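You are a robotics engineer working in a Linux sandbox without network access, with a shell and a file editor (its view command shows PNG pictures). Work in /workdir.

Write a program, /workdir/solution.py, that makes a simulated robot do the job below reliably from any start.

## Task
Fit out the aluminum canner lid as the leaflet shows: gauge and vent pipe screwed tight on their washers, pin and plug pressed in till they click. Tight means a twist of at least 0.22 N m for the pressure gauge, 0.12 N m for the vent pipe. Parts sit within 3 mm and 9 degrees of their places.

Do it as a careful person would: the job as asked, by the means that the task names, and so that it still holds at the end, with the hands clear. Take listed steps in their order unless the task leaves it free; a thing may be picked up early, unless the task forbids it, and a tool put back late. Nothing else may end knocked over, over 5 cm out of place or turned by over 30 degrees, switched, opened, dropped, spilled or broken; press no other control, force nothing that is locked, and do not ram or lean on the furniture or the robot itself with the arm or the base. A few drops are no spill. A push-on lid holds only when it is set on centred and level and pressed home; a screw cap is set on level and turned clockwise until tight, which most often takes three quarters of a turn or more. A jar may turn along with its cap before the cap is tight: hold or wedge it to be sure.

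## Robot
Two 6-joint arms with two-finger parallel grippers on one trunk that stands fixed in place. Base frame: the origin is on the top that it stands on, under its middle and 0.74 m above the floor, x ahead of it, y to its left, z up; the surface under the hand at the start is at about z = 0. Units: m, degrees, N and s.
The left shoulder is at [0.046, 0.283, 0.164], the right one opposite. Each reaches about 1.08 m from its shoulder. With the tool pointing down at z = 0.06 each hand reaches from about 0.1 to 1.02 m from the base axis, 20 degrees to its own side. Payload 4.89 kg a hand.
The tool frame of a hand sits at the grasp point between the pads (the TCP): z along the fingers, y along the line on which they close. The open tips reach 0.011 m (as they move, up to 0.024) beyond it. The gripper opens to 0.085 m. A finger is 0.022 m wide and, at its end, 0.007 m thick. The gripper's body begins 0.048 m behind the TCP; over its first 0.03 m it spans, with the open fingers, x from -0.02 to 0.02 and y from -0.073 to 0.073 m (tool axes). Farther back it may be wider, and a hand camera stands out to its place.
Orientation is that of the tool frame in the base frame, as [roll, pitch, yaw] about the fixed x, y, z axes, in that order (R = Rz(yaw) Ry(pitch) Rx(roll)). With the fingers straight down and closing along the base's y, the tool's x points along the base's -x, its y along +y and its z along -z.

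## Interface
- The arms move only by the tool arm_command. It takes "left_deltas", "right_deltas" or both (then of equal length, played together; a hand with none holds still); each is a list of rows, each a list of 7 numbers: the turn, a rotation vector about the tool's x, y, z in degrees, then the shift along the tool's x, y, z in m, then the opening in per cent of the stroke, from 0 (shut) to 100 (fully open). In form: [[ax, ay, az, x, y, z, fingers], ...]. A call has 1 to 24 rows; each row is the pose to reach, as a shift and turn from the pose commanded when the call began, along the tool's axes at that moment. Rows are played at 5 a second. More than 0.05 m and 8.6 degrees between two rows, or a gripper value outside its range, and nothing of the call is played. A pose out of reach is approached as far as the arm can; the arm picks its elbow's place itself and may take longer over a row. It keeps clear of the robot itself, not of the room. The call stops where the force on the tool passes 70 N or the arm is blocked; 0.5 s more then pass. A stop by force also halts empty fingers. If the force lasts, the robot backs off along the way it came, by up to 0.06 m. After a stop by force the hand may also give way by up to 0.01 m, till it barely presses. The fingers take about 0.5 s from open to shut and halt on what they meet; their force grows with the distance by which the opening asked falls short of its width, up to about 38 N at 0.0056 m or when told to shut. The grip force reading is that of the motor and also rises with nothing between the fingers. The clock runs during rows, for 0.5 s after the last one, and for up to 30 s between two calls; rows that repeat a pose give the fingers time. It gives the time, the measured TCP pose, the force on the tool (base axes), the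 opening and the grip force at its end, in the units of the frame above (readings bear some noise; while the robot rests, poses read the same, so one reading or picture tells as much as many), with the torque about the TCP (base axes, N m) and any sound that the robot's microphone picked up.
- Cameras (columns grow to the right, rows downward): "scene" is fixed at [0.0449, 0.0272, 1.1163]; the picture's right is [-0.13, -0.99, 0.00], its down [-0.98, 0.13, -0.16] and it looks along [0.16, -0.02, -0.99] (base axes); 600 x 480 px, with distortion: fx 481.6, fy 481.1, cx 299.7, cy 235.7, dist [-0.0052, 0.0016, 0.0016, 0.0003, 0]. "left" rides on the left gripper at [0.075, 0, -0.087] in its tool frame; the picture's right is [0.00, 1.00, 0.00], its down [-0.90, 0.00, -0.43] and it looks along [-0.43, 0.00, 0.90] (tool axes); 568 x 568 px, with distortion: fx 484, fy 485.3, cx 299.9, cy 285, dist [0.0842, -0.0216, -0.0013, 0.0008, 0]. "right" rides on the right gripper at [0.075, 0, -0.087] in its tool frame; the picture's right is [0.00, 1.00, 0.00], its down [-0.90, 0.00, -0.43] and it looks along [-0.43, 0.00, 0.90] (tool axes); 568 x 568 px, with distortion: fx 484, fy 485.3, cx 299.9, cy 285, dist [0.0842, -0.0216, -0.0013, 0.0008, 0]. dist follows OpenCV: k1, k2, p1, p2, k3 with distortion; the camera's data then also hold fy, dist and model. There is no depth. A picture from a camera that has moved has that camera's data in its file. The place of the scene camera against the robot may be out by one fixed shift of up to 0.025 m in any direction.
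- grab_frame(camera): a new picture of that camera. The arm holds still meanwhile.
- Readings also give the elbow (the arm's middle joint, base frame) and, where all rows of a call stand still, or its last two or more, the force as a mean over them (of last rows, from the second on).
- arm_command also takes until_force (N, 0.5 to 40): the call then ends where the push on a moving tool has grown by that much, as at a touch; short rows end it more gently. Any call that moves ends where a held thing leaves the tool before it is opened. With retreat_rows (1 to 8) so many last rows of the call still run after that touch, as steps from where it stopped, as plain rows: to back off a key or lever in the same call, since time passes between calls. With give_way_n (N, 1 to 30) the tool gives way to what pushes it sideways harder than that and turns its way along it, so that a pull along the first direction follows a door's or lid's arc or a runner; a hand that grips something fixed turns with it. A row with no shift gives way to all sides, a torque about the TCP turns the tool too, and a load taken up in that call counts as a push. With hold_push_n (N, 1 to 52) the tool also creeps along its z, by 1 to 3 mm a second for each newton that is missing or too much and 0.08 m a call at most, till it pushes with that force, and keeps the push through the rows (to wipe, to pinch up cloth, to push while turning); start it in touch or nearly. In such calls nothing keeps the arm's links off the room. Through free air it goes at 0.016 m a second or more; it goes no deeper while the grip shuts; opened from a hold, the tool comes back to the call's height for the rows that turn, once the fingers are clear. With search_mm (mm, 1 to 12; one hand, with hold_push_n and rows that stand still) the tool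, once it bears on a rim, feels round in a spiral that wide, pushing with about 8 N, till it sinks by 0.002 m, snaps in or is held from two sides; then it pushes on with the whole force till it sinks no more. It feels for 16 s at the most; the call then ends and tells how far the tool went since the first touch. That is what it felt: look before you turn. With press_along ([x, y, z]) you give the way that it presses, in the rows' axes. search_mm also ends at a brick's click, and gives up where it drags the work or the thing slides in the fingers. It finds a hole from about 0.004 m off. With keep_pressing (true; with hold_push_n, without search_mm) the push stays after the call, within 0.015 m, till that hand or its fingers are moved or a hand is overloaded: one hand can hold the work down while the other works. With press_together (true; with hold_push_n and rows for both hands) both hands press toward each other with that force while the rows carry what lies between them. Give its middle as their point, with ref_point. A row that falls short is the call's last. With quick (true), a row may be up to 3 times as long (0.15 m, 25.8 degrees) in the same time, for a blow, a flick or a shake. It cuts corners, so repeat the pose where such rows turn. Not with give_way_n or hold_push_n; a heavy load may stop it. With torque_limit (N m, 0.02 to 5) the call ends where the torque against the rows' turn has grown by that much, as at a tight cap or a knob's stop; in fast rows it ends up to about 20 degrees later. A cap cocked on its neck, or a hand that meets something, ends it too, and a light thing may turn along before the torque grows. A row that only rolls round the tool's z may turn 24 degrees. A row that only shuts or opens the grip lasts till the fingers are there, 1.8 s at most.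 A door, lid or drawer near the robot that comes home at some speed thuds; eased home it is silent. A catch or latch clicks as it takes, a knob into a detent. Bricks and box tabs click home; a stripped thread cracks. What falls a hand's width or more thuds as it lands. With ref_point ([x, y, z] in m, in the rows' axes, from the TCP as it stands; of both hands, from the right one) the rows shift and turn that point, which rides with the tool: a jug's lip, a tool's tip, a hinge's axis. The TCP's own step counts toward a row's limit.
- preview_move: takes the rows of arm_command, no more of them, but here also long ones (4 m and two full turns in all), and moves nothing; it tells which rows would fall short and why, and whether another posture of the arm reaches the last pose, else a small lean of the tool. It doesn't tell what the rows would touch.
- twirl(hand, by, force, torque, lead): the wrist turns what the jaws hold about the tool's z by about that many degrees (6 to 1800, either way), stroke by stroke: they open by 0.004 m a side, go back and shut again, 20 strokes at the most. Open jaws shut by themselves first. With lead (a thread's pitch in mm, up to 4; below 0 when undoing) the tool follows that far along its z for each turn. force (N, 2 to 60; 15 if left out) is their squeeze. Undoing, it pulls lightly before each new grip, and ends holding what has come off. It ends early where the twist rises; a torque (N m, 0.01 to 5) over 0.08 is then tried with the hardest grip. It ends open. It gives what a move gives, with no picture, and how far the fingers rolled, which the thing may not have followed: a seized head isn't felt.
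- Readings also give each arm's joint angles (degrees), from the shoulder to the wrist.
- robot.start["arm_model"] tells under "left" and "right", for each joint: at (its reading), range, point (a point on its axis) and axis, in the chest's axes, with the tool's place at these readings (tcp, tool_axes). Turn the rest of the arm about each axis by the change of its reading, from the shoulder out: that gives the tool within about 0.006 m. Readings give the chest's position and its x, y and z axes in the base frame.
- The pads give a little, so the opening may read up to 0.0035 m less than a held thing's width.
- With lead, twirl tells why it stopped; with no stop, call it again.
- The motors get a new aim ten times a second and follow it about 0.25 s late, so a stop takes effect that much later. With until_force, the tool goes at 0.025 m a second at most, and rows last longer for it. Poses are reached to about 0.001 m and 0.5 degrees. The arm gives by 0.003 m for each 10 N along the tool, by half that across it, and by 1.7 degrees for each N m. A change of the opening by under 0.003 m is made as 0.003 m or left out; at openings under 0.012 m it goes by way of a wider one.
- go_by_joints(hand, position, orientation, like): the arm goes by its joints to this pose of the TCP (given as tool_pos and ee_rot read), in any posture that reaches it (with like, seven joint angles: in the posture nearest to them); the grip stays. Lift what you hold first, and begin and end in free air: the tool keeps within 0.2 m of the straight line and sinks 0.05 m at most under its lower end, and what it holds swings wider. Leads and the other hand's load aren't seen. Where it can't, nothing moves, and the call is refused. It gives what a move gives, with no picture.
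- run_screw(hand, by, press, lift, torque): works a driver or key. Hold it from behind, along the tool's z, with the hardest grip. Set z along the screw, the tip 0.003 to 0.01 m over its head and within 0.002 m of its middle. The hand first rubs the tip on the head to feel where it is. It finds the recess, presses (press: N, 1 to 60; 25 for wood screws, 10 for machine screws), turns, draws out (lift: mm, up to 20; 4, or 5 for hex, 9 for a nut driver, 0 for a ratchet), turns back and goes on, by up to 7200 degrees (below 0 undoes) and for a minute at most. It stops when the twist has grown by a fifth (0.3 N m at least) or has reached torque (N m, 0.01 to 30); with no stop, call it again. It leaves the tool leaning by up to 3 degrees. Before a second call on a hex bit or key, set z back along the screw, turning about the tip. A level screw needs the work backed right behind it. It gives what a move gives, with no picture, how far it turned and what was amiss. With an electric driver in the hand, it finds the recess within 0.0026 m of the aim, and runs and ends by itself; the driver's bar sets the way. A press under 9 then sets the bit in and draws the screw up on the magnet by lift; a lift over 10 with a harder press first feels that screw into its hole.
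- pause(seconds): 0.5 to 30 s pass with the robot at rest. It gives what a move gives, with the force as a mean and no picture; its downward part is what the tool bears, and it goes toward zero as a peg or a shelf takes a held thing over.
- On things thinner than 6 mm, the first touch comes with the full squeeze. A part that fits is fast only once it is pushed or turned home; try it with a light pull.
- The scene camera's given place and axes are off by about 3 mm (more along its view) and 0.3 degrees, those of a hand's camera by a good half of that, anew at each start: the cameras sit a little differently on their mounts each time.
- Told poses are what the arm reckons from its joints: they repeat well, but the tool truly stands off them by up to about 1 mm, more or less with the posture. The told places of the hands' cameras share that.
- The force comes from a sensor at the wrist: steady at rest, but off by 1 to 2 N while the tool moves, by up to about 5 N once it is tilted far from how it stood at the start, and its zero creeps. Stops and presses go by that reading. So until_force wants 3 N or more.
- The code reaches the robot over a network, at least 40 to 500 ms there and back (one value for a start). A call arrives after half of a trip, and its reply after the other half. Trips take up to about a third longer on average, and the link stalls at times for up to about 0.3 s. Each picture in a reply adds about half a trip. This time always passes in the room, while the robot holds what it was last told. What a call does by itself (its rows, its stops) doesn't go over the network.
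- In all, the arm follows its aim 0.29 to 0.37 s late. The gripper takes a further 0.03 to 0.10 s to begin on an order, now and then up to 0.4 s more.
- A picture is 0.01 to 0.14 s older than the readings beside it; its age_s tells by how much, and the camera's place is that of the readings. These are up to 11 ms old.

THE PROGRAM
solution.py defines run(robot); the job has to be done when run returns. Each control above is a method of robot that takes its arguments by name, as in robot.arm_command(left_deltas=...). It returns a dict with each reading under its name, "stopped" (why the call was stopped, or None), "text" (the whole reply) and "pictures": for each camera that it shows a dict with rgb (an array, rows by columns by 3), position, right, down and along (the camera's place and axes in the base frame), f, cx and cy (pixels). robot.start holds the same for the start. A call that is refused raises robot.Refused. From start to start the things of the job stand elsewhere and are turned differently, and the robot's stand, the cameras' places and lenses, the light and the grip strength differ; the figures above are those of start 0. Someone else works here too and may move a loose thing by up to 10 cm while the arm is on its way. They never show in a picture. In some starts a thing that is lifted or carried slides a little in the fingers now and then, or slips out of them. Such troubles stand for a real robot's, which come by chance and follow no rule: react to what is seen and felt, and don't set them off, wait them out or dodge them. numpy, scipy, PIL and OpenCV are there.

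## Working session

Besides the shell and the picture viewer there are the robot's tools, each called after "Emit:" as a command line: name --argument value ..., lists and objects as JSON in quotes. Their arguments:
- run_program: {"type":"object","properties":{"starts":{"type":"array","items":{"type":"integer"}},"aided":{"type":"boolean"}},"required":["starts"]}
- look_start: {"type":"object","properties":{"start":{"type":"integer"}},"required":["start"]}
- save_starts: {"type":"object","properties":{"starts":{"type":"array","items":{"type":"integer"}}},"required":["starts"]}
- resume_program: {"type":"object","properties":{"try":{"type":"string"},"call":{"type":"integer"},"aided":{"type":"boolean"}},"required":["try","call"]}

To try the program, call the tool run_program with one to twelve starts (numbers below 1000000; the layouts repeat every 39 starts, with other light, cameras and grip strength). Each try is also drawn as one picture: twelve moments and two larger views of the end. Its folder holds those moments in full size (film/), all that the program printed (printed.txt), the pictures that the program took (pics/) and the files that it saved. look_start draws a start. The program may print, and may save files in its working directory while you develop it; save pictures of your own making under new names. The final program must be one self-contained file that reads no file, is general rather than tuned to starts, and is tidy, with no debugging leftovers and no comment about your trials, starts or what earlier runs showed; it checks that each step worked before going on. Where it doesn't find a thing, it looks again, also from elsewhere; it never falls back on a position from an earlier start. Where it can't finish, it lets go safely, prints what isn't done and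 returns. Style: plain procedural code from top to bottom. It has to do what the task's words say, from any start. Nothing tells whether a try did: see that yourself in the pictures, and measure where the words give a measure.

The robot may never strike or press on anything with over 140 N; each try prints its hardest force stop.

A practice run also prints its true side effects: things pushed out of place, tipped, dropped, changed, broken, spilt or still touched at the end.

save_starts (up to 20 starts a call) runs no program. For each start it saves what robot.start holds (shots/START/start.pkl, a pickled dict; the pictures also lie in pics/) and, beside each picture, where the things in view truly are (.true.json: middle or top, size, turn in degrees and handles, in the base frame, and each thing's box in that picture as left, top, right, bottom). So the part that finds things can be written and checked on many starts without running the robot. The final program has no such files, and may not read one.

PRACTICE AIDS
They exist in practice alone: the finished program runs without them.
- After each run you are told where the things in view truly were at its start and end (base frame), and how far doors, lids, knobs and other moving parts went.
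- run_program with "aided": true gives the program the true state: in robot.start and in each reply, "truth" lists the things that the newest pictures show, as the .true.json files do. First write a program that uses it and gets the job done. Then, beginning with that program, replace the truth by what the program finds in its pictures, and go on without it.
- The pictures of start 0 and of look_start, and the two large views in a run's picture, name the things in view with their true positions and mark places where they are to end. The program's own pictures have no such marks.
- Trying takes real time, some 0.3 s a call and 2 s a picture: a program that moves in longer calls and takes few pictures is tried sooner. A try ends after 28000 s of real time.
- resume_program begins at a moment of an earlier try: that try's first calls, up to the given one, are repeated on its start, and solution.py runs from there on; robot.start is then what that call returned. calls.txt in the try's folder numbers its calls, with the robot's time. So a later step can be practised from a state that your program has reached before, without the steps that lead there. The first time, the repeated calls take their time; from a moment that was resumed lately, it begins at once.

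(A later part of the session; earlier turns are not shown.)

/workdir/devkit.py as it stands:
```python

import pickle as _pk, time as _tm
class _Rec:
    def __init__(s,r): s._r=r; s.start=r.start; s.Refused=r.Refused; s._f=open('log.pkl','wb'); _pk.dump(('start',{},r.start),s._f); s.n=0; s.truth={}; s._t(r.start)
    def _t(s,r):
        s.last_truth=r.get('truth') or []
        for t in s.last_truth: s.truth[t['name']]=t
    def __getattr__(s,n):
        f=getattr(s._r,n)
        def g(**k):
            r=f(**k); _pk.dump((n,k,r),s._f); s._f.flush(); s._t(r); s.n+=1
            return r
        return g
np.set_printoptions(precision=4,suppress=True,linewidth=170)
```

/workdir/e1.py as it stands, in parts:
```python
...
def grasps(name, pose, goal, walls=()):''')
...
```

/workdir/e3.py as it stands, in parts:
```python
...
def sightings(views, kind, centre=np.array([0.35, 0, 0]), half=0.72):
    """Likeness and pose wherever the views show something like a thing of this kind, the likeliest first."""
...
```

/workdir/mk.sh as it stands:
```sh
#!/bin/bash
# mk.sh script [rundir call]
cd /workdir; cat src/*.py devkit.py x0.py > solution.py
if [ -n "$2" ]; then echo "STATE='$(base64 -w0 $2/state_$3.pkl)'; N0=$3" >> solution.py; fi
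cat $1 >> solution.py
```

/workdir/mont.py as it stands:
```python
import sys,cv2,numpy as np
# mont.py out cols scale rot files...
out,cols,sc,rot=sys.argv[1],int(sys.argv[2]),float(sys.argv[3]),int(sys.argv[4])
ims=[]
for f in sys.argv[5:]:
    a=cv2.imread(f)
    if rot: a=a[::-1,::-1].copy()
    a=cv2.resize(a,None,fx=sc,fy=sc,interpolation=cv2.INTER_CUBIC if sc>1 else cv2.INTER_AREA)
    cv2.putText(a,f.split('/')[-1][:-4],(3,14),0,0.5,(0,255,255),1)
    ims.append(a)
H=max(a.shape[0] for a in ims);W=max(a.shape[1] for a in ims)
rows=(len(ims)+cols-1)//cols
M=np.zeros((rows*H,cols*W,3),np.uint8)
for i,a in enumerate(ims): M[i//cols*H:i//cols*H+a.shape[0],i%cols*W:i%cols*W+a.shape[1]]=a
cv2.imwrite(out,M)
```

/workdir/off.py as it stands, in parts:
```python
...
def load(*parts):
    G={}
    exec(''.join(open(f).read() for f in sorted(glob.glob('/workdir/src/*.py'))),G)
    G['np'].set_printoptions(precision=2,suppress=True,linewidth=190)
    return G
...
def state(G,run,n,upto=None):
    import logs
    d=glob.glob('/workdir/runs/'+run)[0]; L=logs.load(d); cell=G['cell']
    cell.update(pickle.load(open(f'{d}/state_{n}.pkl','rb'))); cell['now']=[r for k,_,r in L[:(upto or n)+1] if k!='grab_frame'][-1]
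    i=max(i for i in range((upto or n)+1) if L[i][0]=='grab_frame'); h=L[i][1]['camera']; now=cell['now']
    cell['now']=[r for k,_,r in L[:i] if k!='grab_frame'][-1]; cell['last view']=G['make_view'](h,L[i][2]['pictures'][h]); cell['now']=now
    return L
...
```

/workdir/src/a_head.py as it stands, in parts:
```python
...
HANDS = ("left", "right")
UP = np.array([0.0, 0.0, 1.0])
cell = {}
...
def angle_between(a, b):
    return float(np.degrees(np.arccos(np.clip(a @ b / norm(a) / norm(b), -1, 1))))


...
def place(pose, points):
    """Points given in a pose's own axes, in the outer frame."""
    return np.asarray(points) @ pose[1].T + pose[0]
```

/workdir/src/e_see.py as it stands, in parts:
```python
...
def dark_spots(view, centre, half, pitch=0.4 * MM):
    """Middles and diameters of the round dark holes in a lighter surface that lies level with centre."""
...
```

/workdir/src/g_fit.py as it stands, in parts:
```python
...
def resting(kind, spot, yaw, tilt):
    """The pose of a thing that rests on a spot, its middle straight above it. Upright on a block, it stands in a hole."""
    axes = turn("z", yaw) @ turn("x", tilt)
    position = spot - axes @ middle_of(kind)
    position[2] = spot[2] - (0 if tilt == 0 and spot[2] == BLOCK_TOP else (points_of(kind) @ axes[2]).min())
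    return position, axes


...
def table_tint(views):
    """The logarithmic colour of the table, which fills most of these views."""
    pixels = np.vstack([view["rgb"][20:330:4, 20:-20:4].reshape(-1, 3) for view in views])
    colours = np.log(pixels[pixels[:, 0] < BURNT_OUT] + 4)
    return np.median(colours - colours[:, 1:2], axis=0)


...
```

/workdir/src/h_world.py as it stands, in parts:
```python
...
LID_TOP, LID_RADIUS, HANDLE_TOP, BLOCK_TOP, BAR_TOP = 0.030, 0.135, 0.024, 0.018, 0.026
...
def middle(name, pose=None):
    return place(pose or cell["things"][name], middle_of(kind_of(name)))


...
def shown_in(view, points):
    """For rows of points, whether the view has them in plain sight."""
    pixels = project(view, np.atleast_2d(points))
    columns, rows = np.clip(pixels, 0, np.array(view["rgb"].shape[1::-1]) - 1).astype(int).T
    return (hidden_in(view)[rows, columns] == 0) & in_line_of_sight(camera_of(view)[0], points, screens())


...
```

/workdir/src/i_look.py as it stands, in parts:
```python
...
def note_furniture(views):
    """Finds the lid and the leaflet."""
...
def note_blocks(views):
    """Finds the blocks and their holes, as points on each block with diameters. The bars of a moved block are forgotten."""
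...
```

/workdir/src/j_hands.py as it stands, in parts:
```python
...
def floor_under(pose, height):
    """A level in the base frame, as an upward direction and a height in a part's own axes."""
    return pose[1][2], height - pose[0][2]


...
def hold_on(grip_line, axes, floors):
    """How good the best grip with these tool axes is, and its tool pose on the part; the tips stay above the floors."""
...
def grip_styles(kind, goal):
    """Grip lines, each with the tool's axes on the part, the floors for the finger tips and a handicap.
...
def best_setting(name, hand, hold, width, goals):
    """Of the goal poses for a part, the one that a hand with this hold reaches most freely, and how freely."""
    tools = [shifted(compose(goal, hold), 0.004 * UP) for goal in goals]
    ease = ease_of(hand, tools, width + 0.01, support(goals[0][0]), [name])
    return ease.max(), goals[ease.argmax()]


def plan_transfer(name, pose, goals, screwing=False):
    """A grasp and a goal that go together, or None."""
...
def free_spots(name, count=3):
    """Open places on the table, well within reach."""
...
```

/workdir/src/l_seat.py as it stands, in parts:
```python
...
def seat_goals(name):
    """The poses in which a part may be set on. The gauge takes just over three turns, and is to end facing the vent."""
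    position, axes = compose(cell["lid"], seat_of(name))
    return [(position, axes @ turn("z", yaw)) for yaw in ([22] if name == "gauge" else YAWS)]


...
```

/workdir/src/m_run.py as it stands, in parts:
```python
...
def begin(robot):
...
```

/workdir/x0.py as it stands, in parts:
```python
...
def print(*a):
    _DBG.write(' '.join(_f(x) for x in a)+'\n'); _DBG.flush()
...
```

View /workdir/runs/060_start438/film.png

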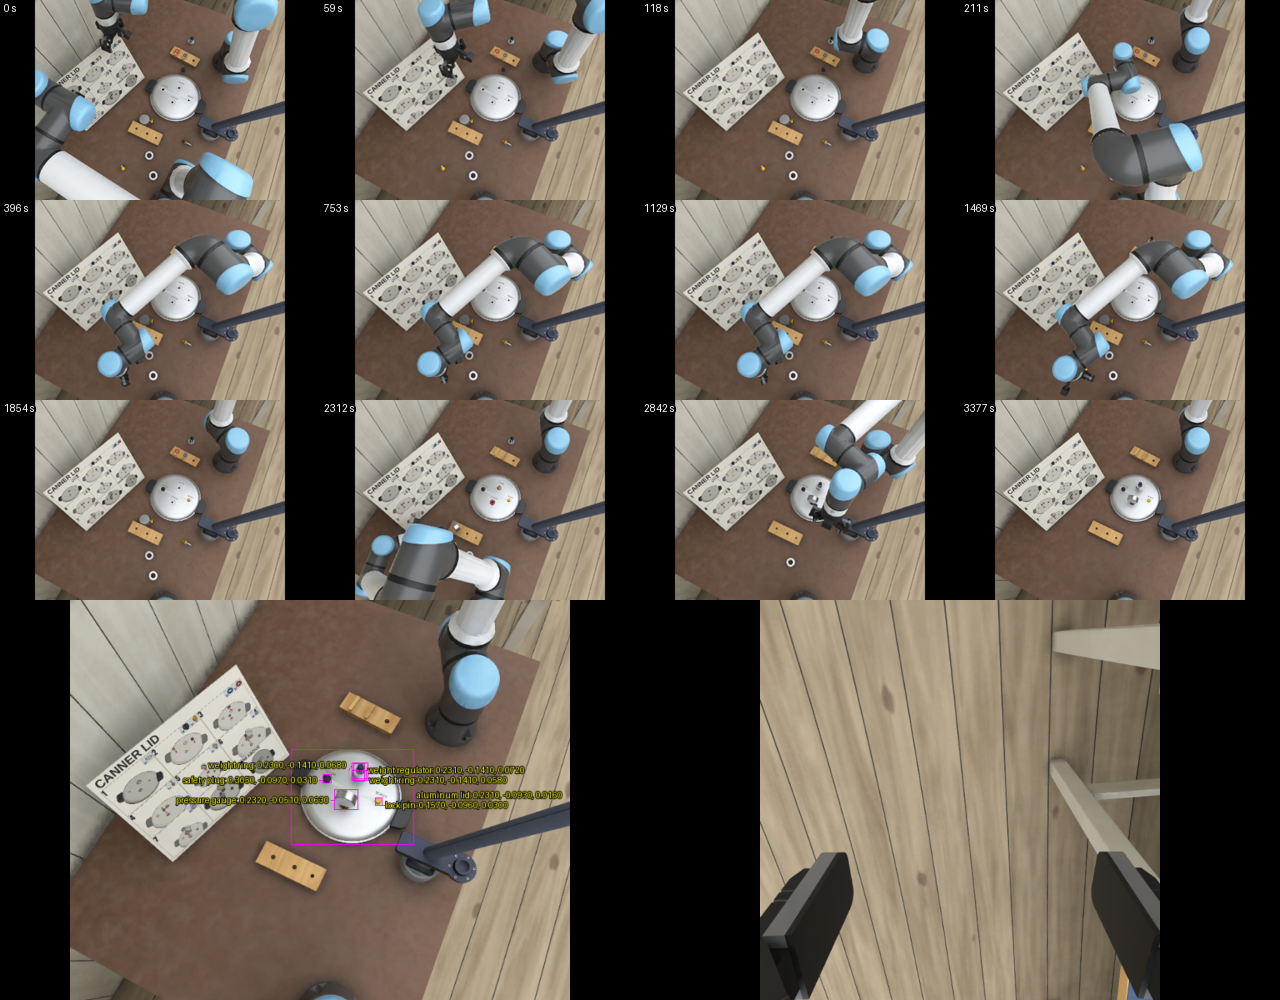

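```bash
cd /workdir; cat >> off.py <<'E'
def picviews(G,d,names,width=0.085):
    """views from the saved pictures of a run without a log"""
    import json,cv2
    np=G['np']; cell=G['cell']; V=[]
    cell['mount']={h:(G['CAMERA_PLACE'].copy(),G['CAMERA_AXES'].copy()) for h in G['HANDS']}
    for n in names:
        j=json.load(open(f'{d}/pics/{n}.json')); h=n.split('_')[1]; j['rgb']=cv2.imread(f'{d}/pics/{n}.png')[...,::-1]
        tool=G['compose']((np.array(j['position']),np.array([j['right'],j['down'],j['along']]).T),G['invert'](cell['mount'][h]))
        cell['now']={h+'_tool_pos':tool[0],h+'_ee_rot':G['Rotation'].from_matrix(tool[1]).as_euler('xyz',degrees=True),h+'_grip_width':width}
        v=G['make_view'](h,j); v['name']=n; V.append(v)
    return V
E
cat > t71.py <<'E'
import off,pickle,glob
G=off.load(); globals().update({k:v for k,v in G.items() if not k.startswith('__')})
d='runs/060_start444'
s=pickle.load(open(sorted(glob.glob('shots/*/start.pkl'))[0],'rb'))
class R: start=s
begin(R)
A=off.picviews(G,d,'010_left 012_left 015_left 017_left 026_right 029_right 031_right 034_right'.split())
B=off.picviews(G,d,'325_right 327_right 329_right 331_right 337_left 340_left 342_left 344_left'.split())
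for h in HANDS: cell['tint'][h]=table_tint([v for v in A if v['hand']==h])
for V in (A,B):
    note_furniture(V); print([(round(s,2),p[0]) for s,p in sightings(V,'block')]); note_blocks(V)
    print([(b,place(cell['things'][b],p),round(z*1e3,1)) for b,p,z in cell['holes']])
    for v in V:
      for b in ('block 1','block 2'):
        c=cell['things'][b][0]+BLOCK_TOP*UP
        if c[1]>0 and shown_in(v,c)[0]: print('  ',v['name'],[(round(p[0]*1e3),round(z*1e3,1)) for p,z in dark_spots(v,c,0.1)])
print(cell['base'])
E
python3 t71.py 2>&1 | cut -c1-400; P=runs/060_start444/pics; python3 mont.py /tmp/m.png 4 0.6 0 $P/325_*.png $P/327_*.png $P/329_*.png $P/331_*.png $P/337_*.png $P/340_*.png $P/342_*.png $P/344_*.png
cat > x11.py <<'E'
_to_do=to_do
def to_do(): return [n for n in _to_do() if n in ('plug','pin')]
def check_lid(): pass
DEV_MOST=1
E
./mk.sh x11.py
```

```text
[(0.67, array([ 0.29, -0.19,  0.  ])), (0.66, array([0.34, 0.3 , 0.  ])), (0.42, array([ 0.29, -0.19, -0.  ]))]
[('block 1', array([ 0.24, -0.22,  0.02]), np.float64(13.0)), ('block 2', array([0.28, 0.3 , 0.02]), np.float64(8.9)), ('block 2', array([0.33, 0.3 , 0.02]), np.float64(10.4)), ('block 2', array([0.39, 0.3 , 0.02]), np.float64(10.8))]
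   010_left [(280, np.float64(9.1)), (330, np.float64(10.8)), (391, np.float64(10.8))]
   015_left [(279, np.float64(8.9)), (329, np.float64(10.4))]
   034_right [(333, np.float64(9.8)), (283, np.float64(8.4))]
[(0.77, array([ 0.3 , -0.19,  0.  ])), (0.66, array([0.34, 0.3 , 0.  ])), (0.49, array([ 0.3 , -0.19,  0.  ]))]
[('block 1', array([ 0.24, -0.22,  0.02]), np.float64(13.0)), ('block 2', array([0.33, 0.3 , 0.02]), np.float64(10.3)), ('block 2', array([0.28, 0.3 , 0.02]), np.float64(8.7)), ('block 2', array([0.39, 0.3 , 0.02]), np.float64(10.4))]
   331_right [(353, np.float64(8.5)), (334, np.float64(10.2)), (284, np.float64(8.4))]
   337_left [(330, np.float64(10.5)), (391, np.float64(10.4)), (281, np.float64(8.8))]
   342_left [(279, np.float64(8.7))]
{'left': array([0.06, 0.42, 0.16]), 'right': array([ 0.06, -0.42,  0.16])}
```

View /tmp/m.png

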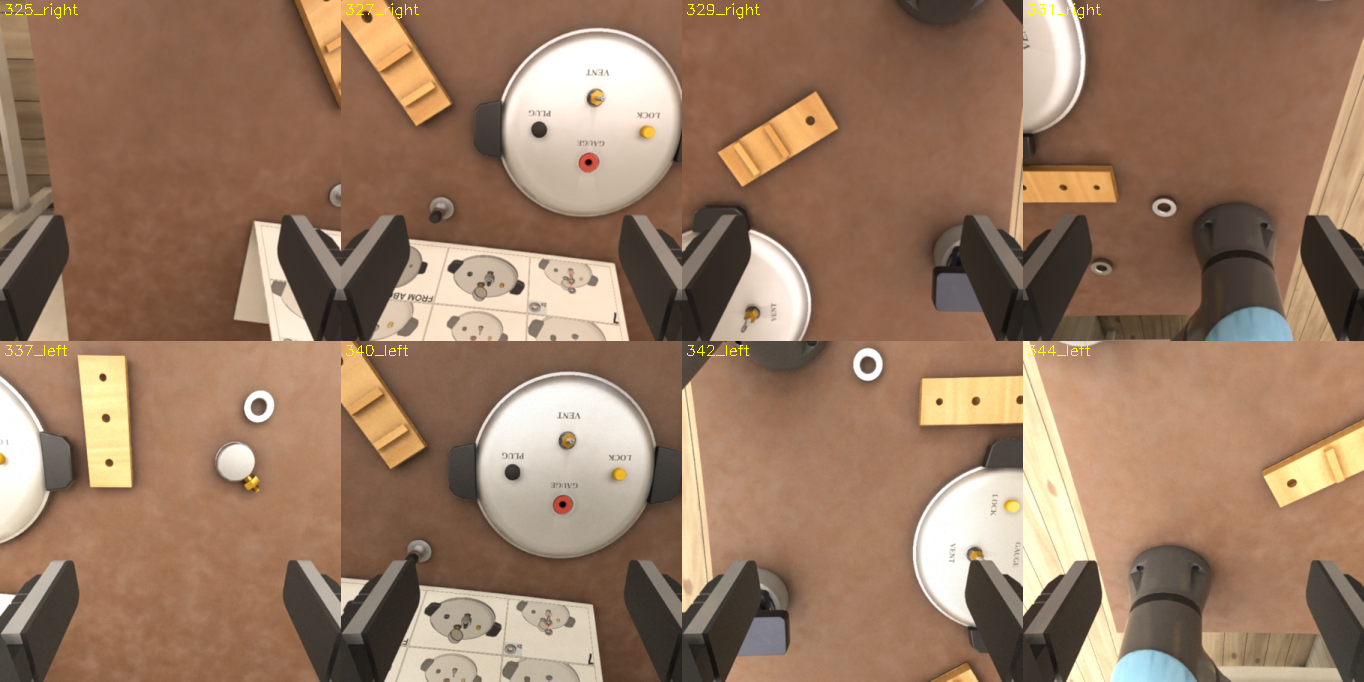

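Emit:
run_program --starts '[438]' --aided true

```text
start 438: the program ran to its end; ended at 671 s after 188 calls; force stops 0; side effects: none; picture: runs/061_start438/film.png
truly, at the start (base frame, m): aluminum lid middle [0.233, -0.094, 0.016], turned 0.0 degrees; red washer middle [0.336, -0.351, 0.028], turned -96.0 degrees; blue washer middle [0.284, -0.345, 0.028], turned -96.0 degrees; weight regulator middle [0.292, -0.463, 0.024], turned -85.0 degrees; weight ring middle [0.166, 0.315, 0.005], turned 0.0 degrees; weight ring middle [0.223, 0.24, 0.005], turned 150.0 degrees; pressure gauge middle [0.311, 0.087, 0.012], turned 105.0 degrees; vent pipe middle [0.081, 0.106, 0.009], turned -93.0 degrees; lock pin middle [0.314, 0.345, 0.009], turned -29.0 degrees; safety plug middle [0.258, -0.264, 0.01], turned -123.0 degrees; leaflet middle [0.593, 0.039, 0.133], turned -108.0 degrees; fitting block middle [0.29, 0.15, 0.009], turned -90.0 degrees
truly, at the end (base frame, m): aluminum lid middle [0.233, -0.094, 0.016], turned 0.0 degrees; red washer middle [0.336, -0.351, 0.028], turned -96.0 degrees; blue washer middle [0.284, -0.345, 0.028], turned -96.0 degrees; weight regulator middle [0.292, -0.463, 0.024], turned -85.0 degrees; weight ring middle [0.166, 0.315, 0.005], turned 0.0 degrees; weight ring middle [0.223, 0.24, 0.005], turned 150.0 degrees; pressure gauge middle [0.311, 0.087, 0.012], turned 105.0 degrees; vent pipe middle [0.081, 0.106, 0.009], turned -93.0 degrees; lock pin middle [0.299, 0.35, 0.009], turned -45.0 degrees; safety plug middle [0.307, -0.098, 0.031], turned -107.0 degrees
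```

```bash
cd /workdir; cat > t72.py <<'E'
import glob,pickle,numpy as np
S=set()
for f in glob.glob('runs/0[3-6]*/state_*.pkl'):
    try: c=pickle.load(open(f,'rb'))
    except Exception: continue
    if c.get('holes'):
        B={}
        for b,p,z in c['holes']: B.setdefault(b,[]).append(round(float(z)*1e3,1))
        S.add(tuple(sorted((tuple(sorted(v)) for v in B.values()),key=len)))
print(len(S))
T=[s for s in S if [len(x) for x in s]==[1,3]]
A=np.array([s[0]+s[1] for s in T]); print(len(T),A.min(0),np.median(A,0),A.max(0),(A[:,1]/A[:,3]).max(),(A[:,2]/A[:,3]).min())
for s in S-set(T): print(s)
E
python3 t72.py; sed -n '/===== pin/,$p' runs/061_start438/dbg.txt | sed 's/  */ /g' | grep -vE 'touch|inhand' | cut -c1-150 | head -48; grep -n '#D' src/j_hands.py | cut -c1-200
```

```text
126
124 [11.4  8.8  9.5 10.7] [13.2  9.2 11.  11.2] [13.5  9.4 11.4 11.4] 0.8425925925925926 0.8558558558558559
((12.1,), (8.9, 11.0))
((8.9, 11.0, 11.0),)
===== pin # 94 t 244 wall 337 cpu 21
 inspect pin 0.88 0.88 [314.1 345.5 8.5] [0.1 -0.0 -0.2] 90 0.3
 true-belief [-0.1 -0.5 0.5] tilt 90 90 yaw -29.0 -120
 pick pin right 0.89 [-0.1 0.2 0.0] lean 0 open 0.029 worth 3.87
 true-belief [-0.0 -0.7 0.5] tilt 90 90 yaw -29.0 -119
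 at [-0.4 0.4 0.2] |#107 p [308.5 348.9 29.2] F [-0.1 0.4 0.1] Tz 0.02 w 28.7 
 gripped |#108 p [308.5 348.9 29.3] F [0.1 0.5 0.4] Tz 0.01 w 16.8 
 inspect pin 0.87 0.88 [299.9 349.0 8.5] [0.0 0.0 -0.2] 90 2.2
 true-belief [0.1 -0.0 0.5] tilt 90 90 yaw -45.0 -46
 pick pin right 0.91 [-0.2 0.1 0.0] lean 0 open 0.029 worth 3.93
 true-belief [0.4 -0.1 0.5] tilt 90 90 yaw -45.0 -44
 at [-0.2 -0. 0.1] |#121 p [295.4 344.8 29.1] F [0.8 0.0 0.2] Tz 0.01 w 28.7 
 gripped |#122 p [295.3 344.8 29.0] F [0.9 0.3 0.2] Tz 0.02 w 16.8 
 inspect pin 0.87 0.87 [300.5 348.2 8.5] [0.0 -0.0 -0.6] 90 2.1
 true-belief [-0.5 -0.2 0.5] tilt 90 90 yaw -45.0 -46
 pick pin right 0.9 [-0.2 -0.1 0.0] lean 0 open 0.029 worth 3.93
 true-belief [-0.3 -0.1 0.5] tilt 90 90 yaw -45.0 -45
 at [-0.2 0.1 0.6] |#135 p [296.0 344.1 29.6] F [0.2 0.0 -0.4] Tz 0.01 w 29.7 
 gripped |#136 p [296.0 344.0 29.4] F [0.3 0.1 -0.3] Tz 0.0 w 16.8 
 inspect pin 0.86 0.88 [298.6 349.3 8.5] [0.1 -0.1 -0.8] 90 3.0
 true-belief [0.4 -0.3 0.5] tilt 90 90 yaw -45.0 -45
 pick pin right 0.9 [0.1 -0.1 0.0] lean 0 open 0.029 worth 3.93
 true-belief [0.4 -0.2 0.5] tilt 90 90 yaw -45.0 -44
 at [ 0.2 -0.1 -0. ] |#149 p [294.5 344.9 29.0] F [0.6 0.3 -0.6] Tz 0.0 w 28.7 
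 gripped |#150 p [294.4 344.9 28.8] F [0.7 0.2 -0.1] Tz 0.01 w 16.8 
 inspect pin 0.87 0.87 [300.0 349.9 8.5] [-0.1 -0.0 0.1] 90 3.0
 true-belief [-0.0 0.1 0.5] tilt 90 90 yaw -45.0 -45
 pick pin right 0.91 [-0.3 -0.4 0.0] lean 0 open 0.029 worth 3.93
 true-belief [0.2 0.5 0.5] tilt 90 90 yaw -45.0 -44
 at [ 0.1 -0.4 0.5] |#163 p [295.9 345.3 29.5] F [0.4 0.3 -0.3] Tz 0.01 w 29.7 
 gripped |#164 p [295.8 345.2 29.4] F [0.8 0.1 -0.1] Tz 0.02 w 16.8 
 inspect pin 0.87 0.88 [301.5 347.3 8.5] [0.1 0.0 -0.3] 90 2.9
 true-belief [0.5 -0.3 0.5] tilt 90 90 yaw -46.0 -46
 pick pin right 0.9 [0.0 -0.1 0.0] lean 0 open 0.029 worth 3.94
 true-belief [0.5 -0.2 0.5] tilt 90 90 yaw -46.0 -44
 at [-0.1 0.2 -0.6] |#177 p [297.1 343.3 28.4] F [0.4 0.2 -0.4] Tz 0.0 w 29.0 
 gripped |#178 p [297.2 343.4 28.5] F [0.5 0.1 -0.1] Tz 0.0 w 16.8 
Setback with the pin: the pin cannot be got into the right grip.
===== end # 184 t 651 wall 967 cpu 237
Not done: pin.
```

```bash
cd /workdir; cat src/c_clear.py | grep -v '#D' | sed -n 1,103p; cat > t73.py <<'E'
import off,pickle,time
G=off.load(); globals().update({k:v for k,v in G.items() if not k.startswith('__')})
L=off.state(G,'061_start438',94)
print({k:(middle(k)*1e3).round() for k in cell['things']}, cell['lid'][0], cell['base'])
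name='pin'; goals=seat_goals(name); print(goals[0][0])
for hand in HANDS:
  row=[]
  for gl,can,fl,hc in grip_styles('pin',goals[0]):
    worth,hold=hold_on(gl,can,fl+[floor_under(goals[0],0.0315)])
    e,g=best_setting(name,hand,hold,0.017,goals)
    row.append((round(angle_between(can[:,2],-UP)),round(worth,1),round(e,2)))
  print(hand,row)
for yaw in (-119,-45):
  pose=resting('pin',np.array([0.3,0.35,0]),yaw,90)
  gs=grasps(name,pose,goals[0]); print(len(gs),sorted({(g['hand'],round(angle_between(g['later'][1][:,2],-UP))) for g in gs}))
E
python3 t73.py 2>&1 | sed 's/np.float64//g' | cut -c1-700
```

```text
# ---------------------------------------------------------------- clearance

# For each link between two of forward()'s points: its radius, how many balls stand for it, and the shares of that
# way at which the first and the last one sit, since the upper arm and the forearm reach past their joints.
LINKS = [(0.071, 5, 0, 1), (0.068, 4, 0, 1), (0.056, 10, -0.09, 1), (0.068, 4, 0, 1), (0.046, 10, 0, 1.1),
         (0.056, 4, 0, 1), (0.054, 3, 0, 1), (0.043, 4, 0, 1)]
ARM_GAP, SHOULDER_GAP = 0.026, 0.04


def tip_reach(width):
    """How far the finger tips reach beyond the TCP at an opening."""
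    return np.sqrt(0.05715 ** 2 - (width / 2 - 0.0054) ** 2) - 0.0328


def hand_balls(width):
    """Balls (x, y, z, radius) that fill the gripper and its camera, in the tool's axes."""
    tip, half = tip_reach(width), width / 2
    balls = [(0, 0, -0.068, 0.022), (0, 0, -0.108, 0.039), (-0.03, 0, -0.105, 0.035), (0.078, 0, -0.092, 0.025),
             (0.045, 0, -0.112, 0.018)]
    for side in (-1, 1):
        balls += [(x, side * (half + 0.0035), tip - back, 0.0035)
                  for x in (-0.0075, 0, 0.0075) for back in (0.0035, 0.011, 0.019, 0.027)]
        balls += [(x, side * (half + out), tip - back, radius)
                  for x in (-0.005, 0.005) for out, back, radius in ((0.009, 0.041, 0.010), (0.016, 0.056, 0.014))]
        balls += [(0, side * 0.028, -0.068, 0.021), (0, side * 0.052, -0.068, 0.021), (0, side * 0.042, -0.092, 0.022)]
    return np.array(balls)


def arm_balls(hand, joints, width, load=None):
    """Centres and radii of balls that fill an arm and its load, and the link that each belongs to."""
    tcp, axes, points = forward(hand, joints)
    centres, radii, links = [], [], []
    for i, (radius, count, first, last) in enumerate(LINKS):
        share = np.linspace(first, last, count)[None, :, None]
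        centres.append(points[:, i:i + 1] * (1 - share) + points[:, i + 1:i + 2] * share)
        radii += [radius] * count
        links += [i] * count
    own = hand_balls(width) if load is None else np.vstack([hand_balls(width), load])
    centres.append(tcp[:, None] + np.einsum("nij,kj->nki", axes, own[:, :3]))
    return np.concatenate(centres, axis=1), np.r_[radii, own[:, 3]], np.r_[links, [len(LINKS)] * len(own)]


def box(pose, *size):
    return pose, np.array(size) / 2


def cylinder(pose, radius, height):
    return pose, np.array([radius, height / 2])


def distance_to(solid, points):
    """Signed distance from points to a box or a cylinder."""
    (centre, axes), half = solid
    local = (points - centre) @ axes
    if len(half) == 2:
        local = np.stack([np.hypot(local[..., 0], local[..., 1]), local[..., 2]], axis=-1)
    beyond = np.abs(local) - half
    return np.linalg.norm(np.maximum(beyond, 0), axis=-1) + np.minimum(beyond.max(axis=-1), 0)


def trunk_solids():
    """The robot's foot, its bracket and the mast that leans back from it."""
    upright = np.eye(3)
    return [cylinder((np.array([0, 0, 0.045]), upright), 0.05, 0.09),
            box((np.array([-0.022, 0, 0.095]), upright), 0.19, 0.054, 0.02),
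            cylinder((np.array([-0.109, 0, 0.59]), turn("y", -12.2)), 0.02, 1.0)]


def clearance(hand, joints, width, solids, load=None, as_it_stands=False, first_link=2):
    """For rows of joint angles: the gap between the arm and the solids, the robot itself and the table.

    The other arm counts as parked, unless it is to be taken as it stands.
    """
    joints = np.atleast_2d(joints)
    low, high = cell["range"][hand].T
    possible = np.all((joints > low + 1.5) & (joints < high - 1.5), axis=1)
    possible &= (np.abs(joints[:, 2] - 90) < 68) & (np.abs(joints[:, 4] - 90) < 72)
    for posture in cell["blocked"][hand] * (not as_it_stands):
        possible &= np.abs(joints - posture).max(axis=1) > 12
    gaps = np.full(len(joints), -1.0)
    if not possible.any():
        return gaps
    centres, radii, links = arm_balls(hand, joints[possible], width, load)
    bulky = (links > 1) & (radii > 0.015)
    gap = (centres[:, bulky, 2] - radii[bulky]).min(axis=1)
    moving, padded = links >= first_link, radii + 0.005 * (radii > 0.008)
    for solid in solids + trunk_solids():
        gap = np.minimum(gap, (distance_to(solid, centres[:, moving]) - padded[moving]).min(axis=1))
    other = HANDS[hand == "left"]
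    other_centres, other_radii, _ = arm_balls(other, joints_of(other) if as_it_stands else PARKED, STROKE)
    big = other_radii > 0.012
    pairs = [(links > 1, other_centres[:, big], other_radii[big] + ARM_GAP),
             (links > 5, centres[:, links < 3], radii[links < 3] + SHOULDER_GAP),
             (links > 7, centres[:, links == 4], radii[links == 4])]
    for mine, theirs, their_radii in pairs:
        own = centres[:, mine]
        squared = (own ** 2).sum(2)[:, :, None] + (theirs ** 2).sum(2)[:, None] - 2 * own @ theirs.transpose(0, 2, 1)
        apart = np.sqrt(np.maximum(squared, 0)) - radii[mine][:, None] - their_radii
        gap = np.minimum(gap, apart.min(axis=(1, 2)))
    gaps[possible] = gap
    return gaps

{'leaflet': array([539.,  54.,  50.]), 'block 1': array([290., 150.,   9.]), 'block 2': array([ 284., -345.,    9.]), 'ring 1': array([223., 240.,   5.]), 'gauge': array([311.,  86.,  12.]), 'ring 2': array([165., 315.,   5.]), 'plug': array([307., -98.,  31.]), 'pin': array([314., 345.,   8.]), 'red washer': array([ 336., -351.,   28.]), 'blue washer': array([ 284., -346.,   28.]), 'vent': array([ 81., 106.,   9.]), 'regulator': array([ 292., -464.,   24.]), 'bar 1': array([ 284., -345.,   22.]), 'bar 2': array([ 336., -351.,   22.])} [ 0.23 -0.09  0.  ] {'left': array([0.06, 0.42, 0.16]), 'right': array([ 0.06, -0.42,  0.16])}
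[ 0.16 -0.1   0.03]
left [(80, (0.9), (-inf)), (70, (0.9), (-inf)), (60, (0.9), (1.13)), (50, (0.9), (1.15)), (40, (0.9), (1.18)), (30, (0.9), (1.19)), (20, (0.9), (1.2)), (10, (0.9), (1.19)), (0, (0.9), (1.18)), (10, (0.9), (1.16)), (20, (0.9), (1.12)), (30, (0.9), (1.08)), (40, (0.9), (1.04)), (50, (0.9), (0.97)), (60, (0.9), (0.92)), (70, (0.9), (-inf)), (80, (0.9), (-inf))]
right [(80, (0.9), (-inf)), (70, (0.9), (-inf)), (60, (0.9), (1.2)), (50, (0.9), (1.19)), (40, (0.9), (1.17)), (30, (0.9), (1.15)), (20, (0.9), (1.12)), (10, (0.9), (1.08)), (0, (0.9), (1.04)), (10, (0.9), (1.0)), (20, (0.9), (0.98)), (30, (0.9), (0.99)), (40, (0.9), (1.0)), (50, (0.9), (0.9)), (60, (0.9), (-0.31)), (70, (0.9), (-inf)), (80, (0.9), (-inf))]
6 [('right', 70), ('right', 80)]
8 [('right', 70), ('right', 80)]
```

```bash
cd /workdir; cat > t73.py <<'E'
import off,pickle,time
G=off.load(); globals().update({k:v for k,v in G.items() if not k.startswith('__')})
L=off.state(G,'061_start438',94)
name='pin'; goals=seat_goals(name); pose=cell['things'][name]; print(cell['blocked'],cell['glare'],free_spots(name,6))
for spot in free_spots(name,5):
  row=[]
  for tilt in (90,):
   for yaw in range(0,360,45):
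    st=resting('pin',spot,yaw,tilt); p=plan_transfer(name,pose,[st]); s=plan_transfer(name,st,goals)
    gs=grasps(name,st,goals[0])
    row.append((yaw,p and p[0]['hand'][0],s and s[0]['hand'][0],''.join(sorted({g['hand'][0]+str(round(angle_between(g['later'][1][:,2],-UP)/10)) for g in gs}))))
  print(spot,row)
E
python3 t73.py 2>&1 | sed 's/np.float64//g' | cut -c1-700
```

```text
{'left': [], 'right': []} {'left': 0, 'right': 0} [array([0.43, 0.35, 0.  ]), array([0.43, 0.48, 0.  ]), array([0.3 , 0.35, 0.  ]), array([0.3 , 0.48, 0.  ]), array([0.55, 0.4 , 0.  ]), array([0.45, 0.23, 0.  ])]
[0.43 0.35 0.  ] [(0, 'r', None, 'l7l8r7r8'), (45, 'r', None, 'l7l8r7r8'), (90, 'r', None, 'l7l8r8'), (135, 'r', None, 'l7l8'), (180, 'r', None, 'l7l8'), (225, 'r', None, 'l7l8r8'), (270, 'r', None, 'l8r7r8'), (315, 'r', None, 'l7l8r7r8')]
[0.43 0.48 0.  ] [(0, 'l', None, 'l7l8r7'), (45, 'l', None, 'l7l8'), (90, 'l', None, 'l7l8'), (135, 'l', None, 'l7l8'), (180, 'l', None, 'l7l8'), (225, 'l', None, 'l7l8'), (270, 'l', None, 'l8'), (315, 'l', None, 'l7l8r7')]
[0.3  0.35 0.  ] [(0, 'r', None, 'l7l8r7r8'), (45, 'r', None, 'l7l8r7r8'), (90, 'r', None, 'l7l8r7r8'), (135, 'r', None, 'l7l8r8'), (180, 'r', None, 'r8'), (225, 'r', None, 'r7r8'), (270, 'r', None, 'r7r8'), (315, 'r', None, 'r7r8')]
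[0.3  0.48 0.  ] [(0, 'l', None, 'r7r8'), (45, 'r', None, 'l7l8r7'), (90, 'r', None, 'l7l8'), (135, 'r', None, 'l7l8'), (180, 'r', None, 'l7l8'), (225, 'l', None, ''), (270, 'l', None, ''), (315, 'l', None, 'r7r8')]
[0.55 0.4  0.  ] [(0, 'l', None, 'l7l8r7'), (45, 'l', None, 'l7l8'), (90, 'l', None, 'l8'), (135, 'l', None, 'l7l8'), (180, 'l', None, 'l7l8'), (225, 'l', None, 'l7l8'), (270, 'l', None, 'l7l8'), (315, 'l', None, 'l7l8r7')]
```

```bash
cd /workdir; cat > t74.py <<'E'
import glob,re,collections,os
C=collections.Counter(); M=collections.defaultdict(list)
for d in sorted(glob.glob('runs/0[3-6]*_start*')):
    if int(d[5:8])<34: continue
    t=''.join(open(f).read() for f in (d+'/printed.txt',d+'/dbg.txt') if os.path.exists(f))
    c=collections.Counter()
    for n,m in re.findall(r'Setback with the ([a-z 12]+): (.*)',t):
        c[n,re.sub(r'left|right(?= arm)','H',m.replace(n,'X'))[:60]]+=1
    for (n,m),k in c.items():
        C[m]+=k
        if k>2: M[m].append(f'{d[5:8]}/{d[14:]} {n} x{k}')
for m,k in C.most_common(): print(k,m,M.get(m,''))
E
python3 t74.py | cut -c1-260; cat src/b_kin.py | grep -v '#D' | sed -n '/^def inverse/,$p'
```

```text
55 the X has dropped. ['060/438 ring 2 x3', '060/442 ring 1 x3']
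37 the fingers missed the X. ['034/22 regulator x4', '034/24 pin x5', '034/4 red washer x4', '046/420 pin x3']
23 the X has slipped out of the fingers. 
19 the X is no longer where it was. ['035/4 regulator x5']
13 the X is not to be found. ['035/2 plug x4', '047/428 blue washer x7']
12 the X does not go in. 
7 a pose is out of the H arm's reach. ['060/440 regulator x7']
7 there is no hole to stand the X in. ['060/444 gauge x7']
5 the lid is not to be found. 
5 the X cannot be got into the right grip. ['060/438 pin x4']
4 the X has slipped in the fingers. 
3 the X cannot be reached. ['035/29 regulator x3']
1 the seat of the X is not to be seen. 
1 the X does not lie in its recess. 
1 the X does not click. 
1 the block's hole is not where it was. 
def inverse(hand, positions, axes):
    """Joint angles with the elbow up for rows of poses; NaN where a pose is out of reach."""
    flip = mirror(hand)
    axes = np.reshape(axes, (-1, 3, 3)) * flip[:, None] * flip
    x, z = axes[:, :, 0], axes[:, :, 2]
    last = (np.reshape(positions, (-1, 3)) - cell["base"][hand]) * flip - HAND_LENGTH * z
    with np.errstate(invalid="ignore"):
        pan = -np.arctan2(last[:, 1], last[:, 0]) - np.arcsin(ARM_OFFSET / np.hypot(last[:, 0], last[:, 1]))
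        ahead = np.stack([np.cos(pan), -np.sin(pan), 0 * pan], axis=1)
        pitch = np.arctan2(-np.sum(z * ahead, axis=1), -z[:, 2])
        swing = np.arccos(-np.sum(z * np.cross(UP, ahead), axis=1))
        link = np.cos(pitch)[:, None] * ahead - np.sin(pitch)[:, None] * UP
        wrist = last - WRIST * link
        out, high = np.sum(wrist * ahead, axis=1), wrist[:, 2]
        bend = np.arccos((out ** 2 + high ** 2 - UPPER_ARM ** 2 - FOREARM ** 2) / (2 * UPPER_ARM * FOREARM))
    lift = np.arctan2(out, high) - np.arctan2(FOREARM * np.sin(bend), UPPER_ARM + FOREARM * np.cos(bend))
    roll = np.arctan2(np.sum(x * np.cross(z, link), axis=1), -np.sum(x * link, axis=1))
    joints = np.degrees(np.stack([pan, lift, bend, lift + bend - pitch, swing, roll], axis=1))
    joints[:, 0] = wrap(joints[:, 0])
    return joints
```

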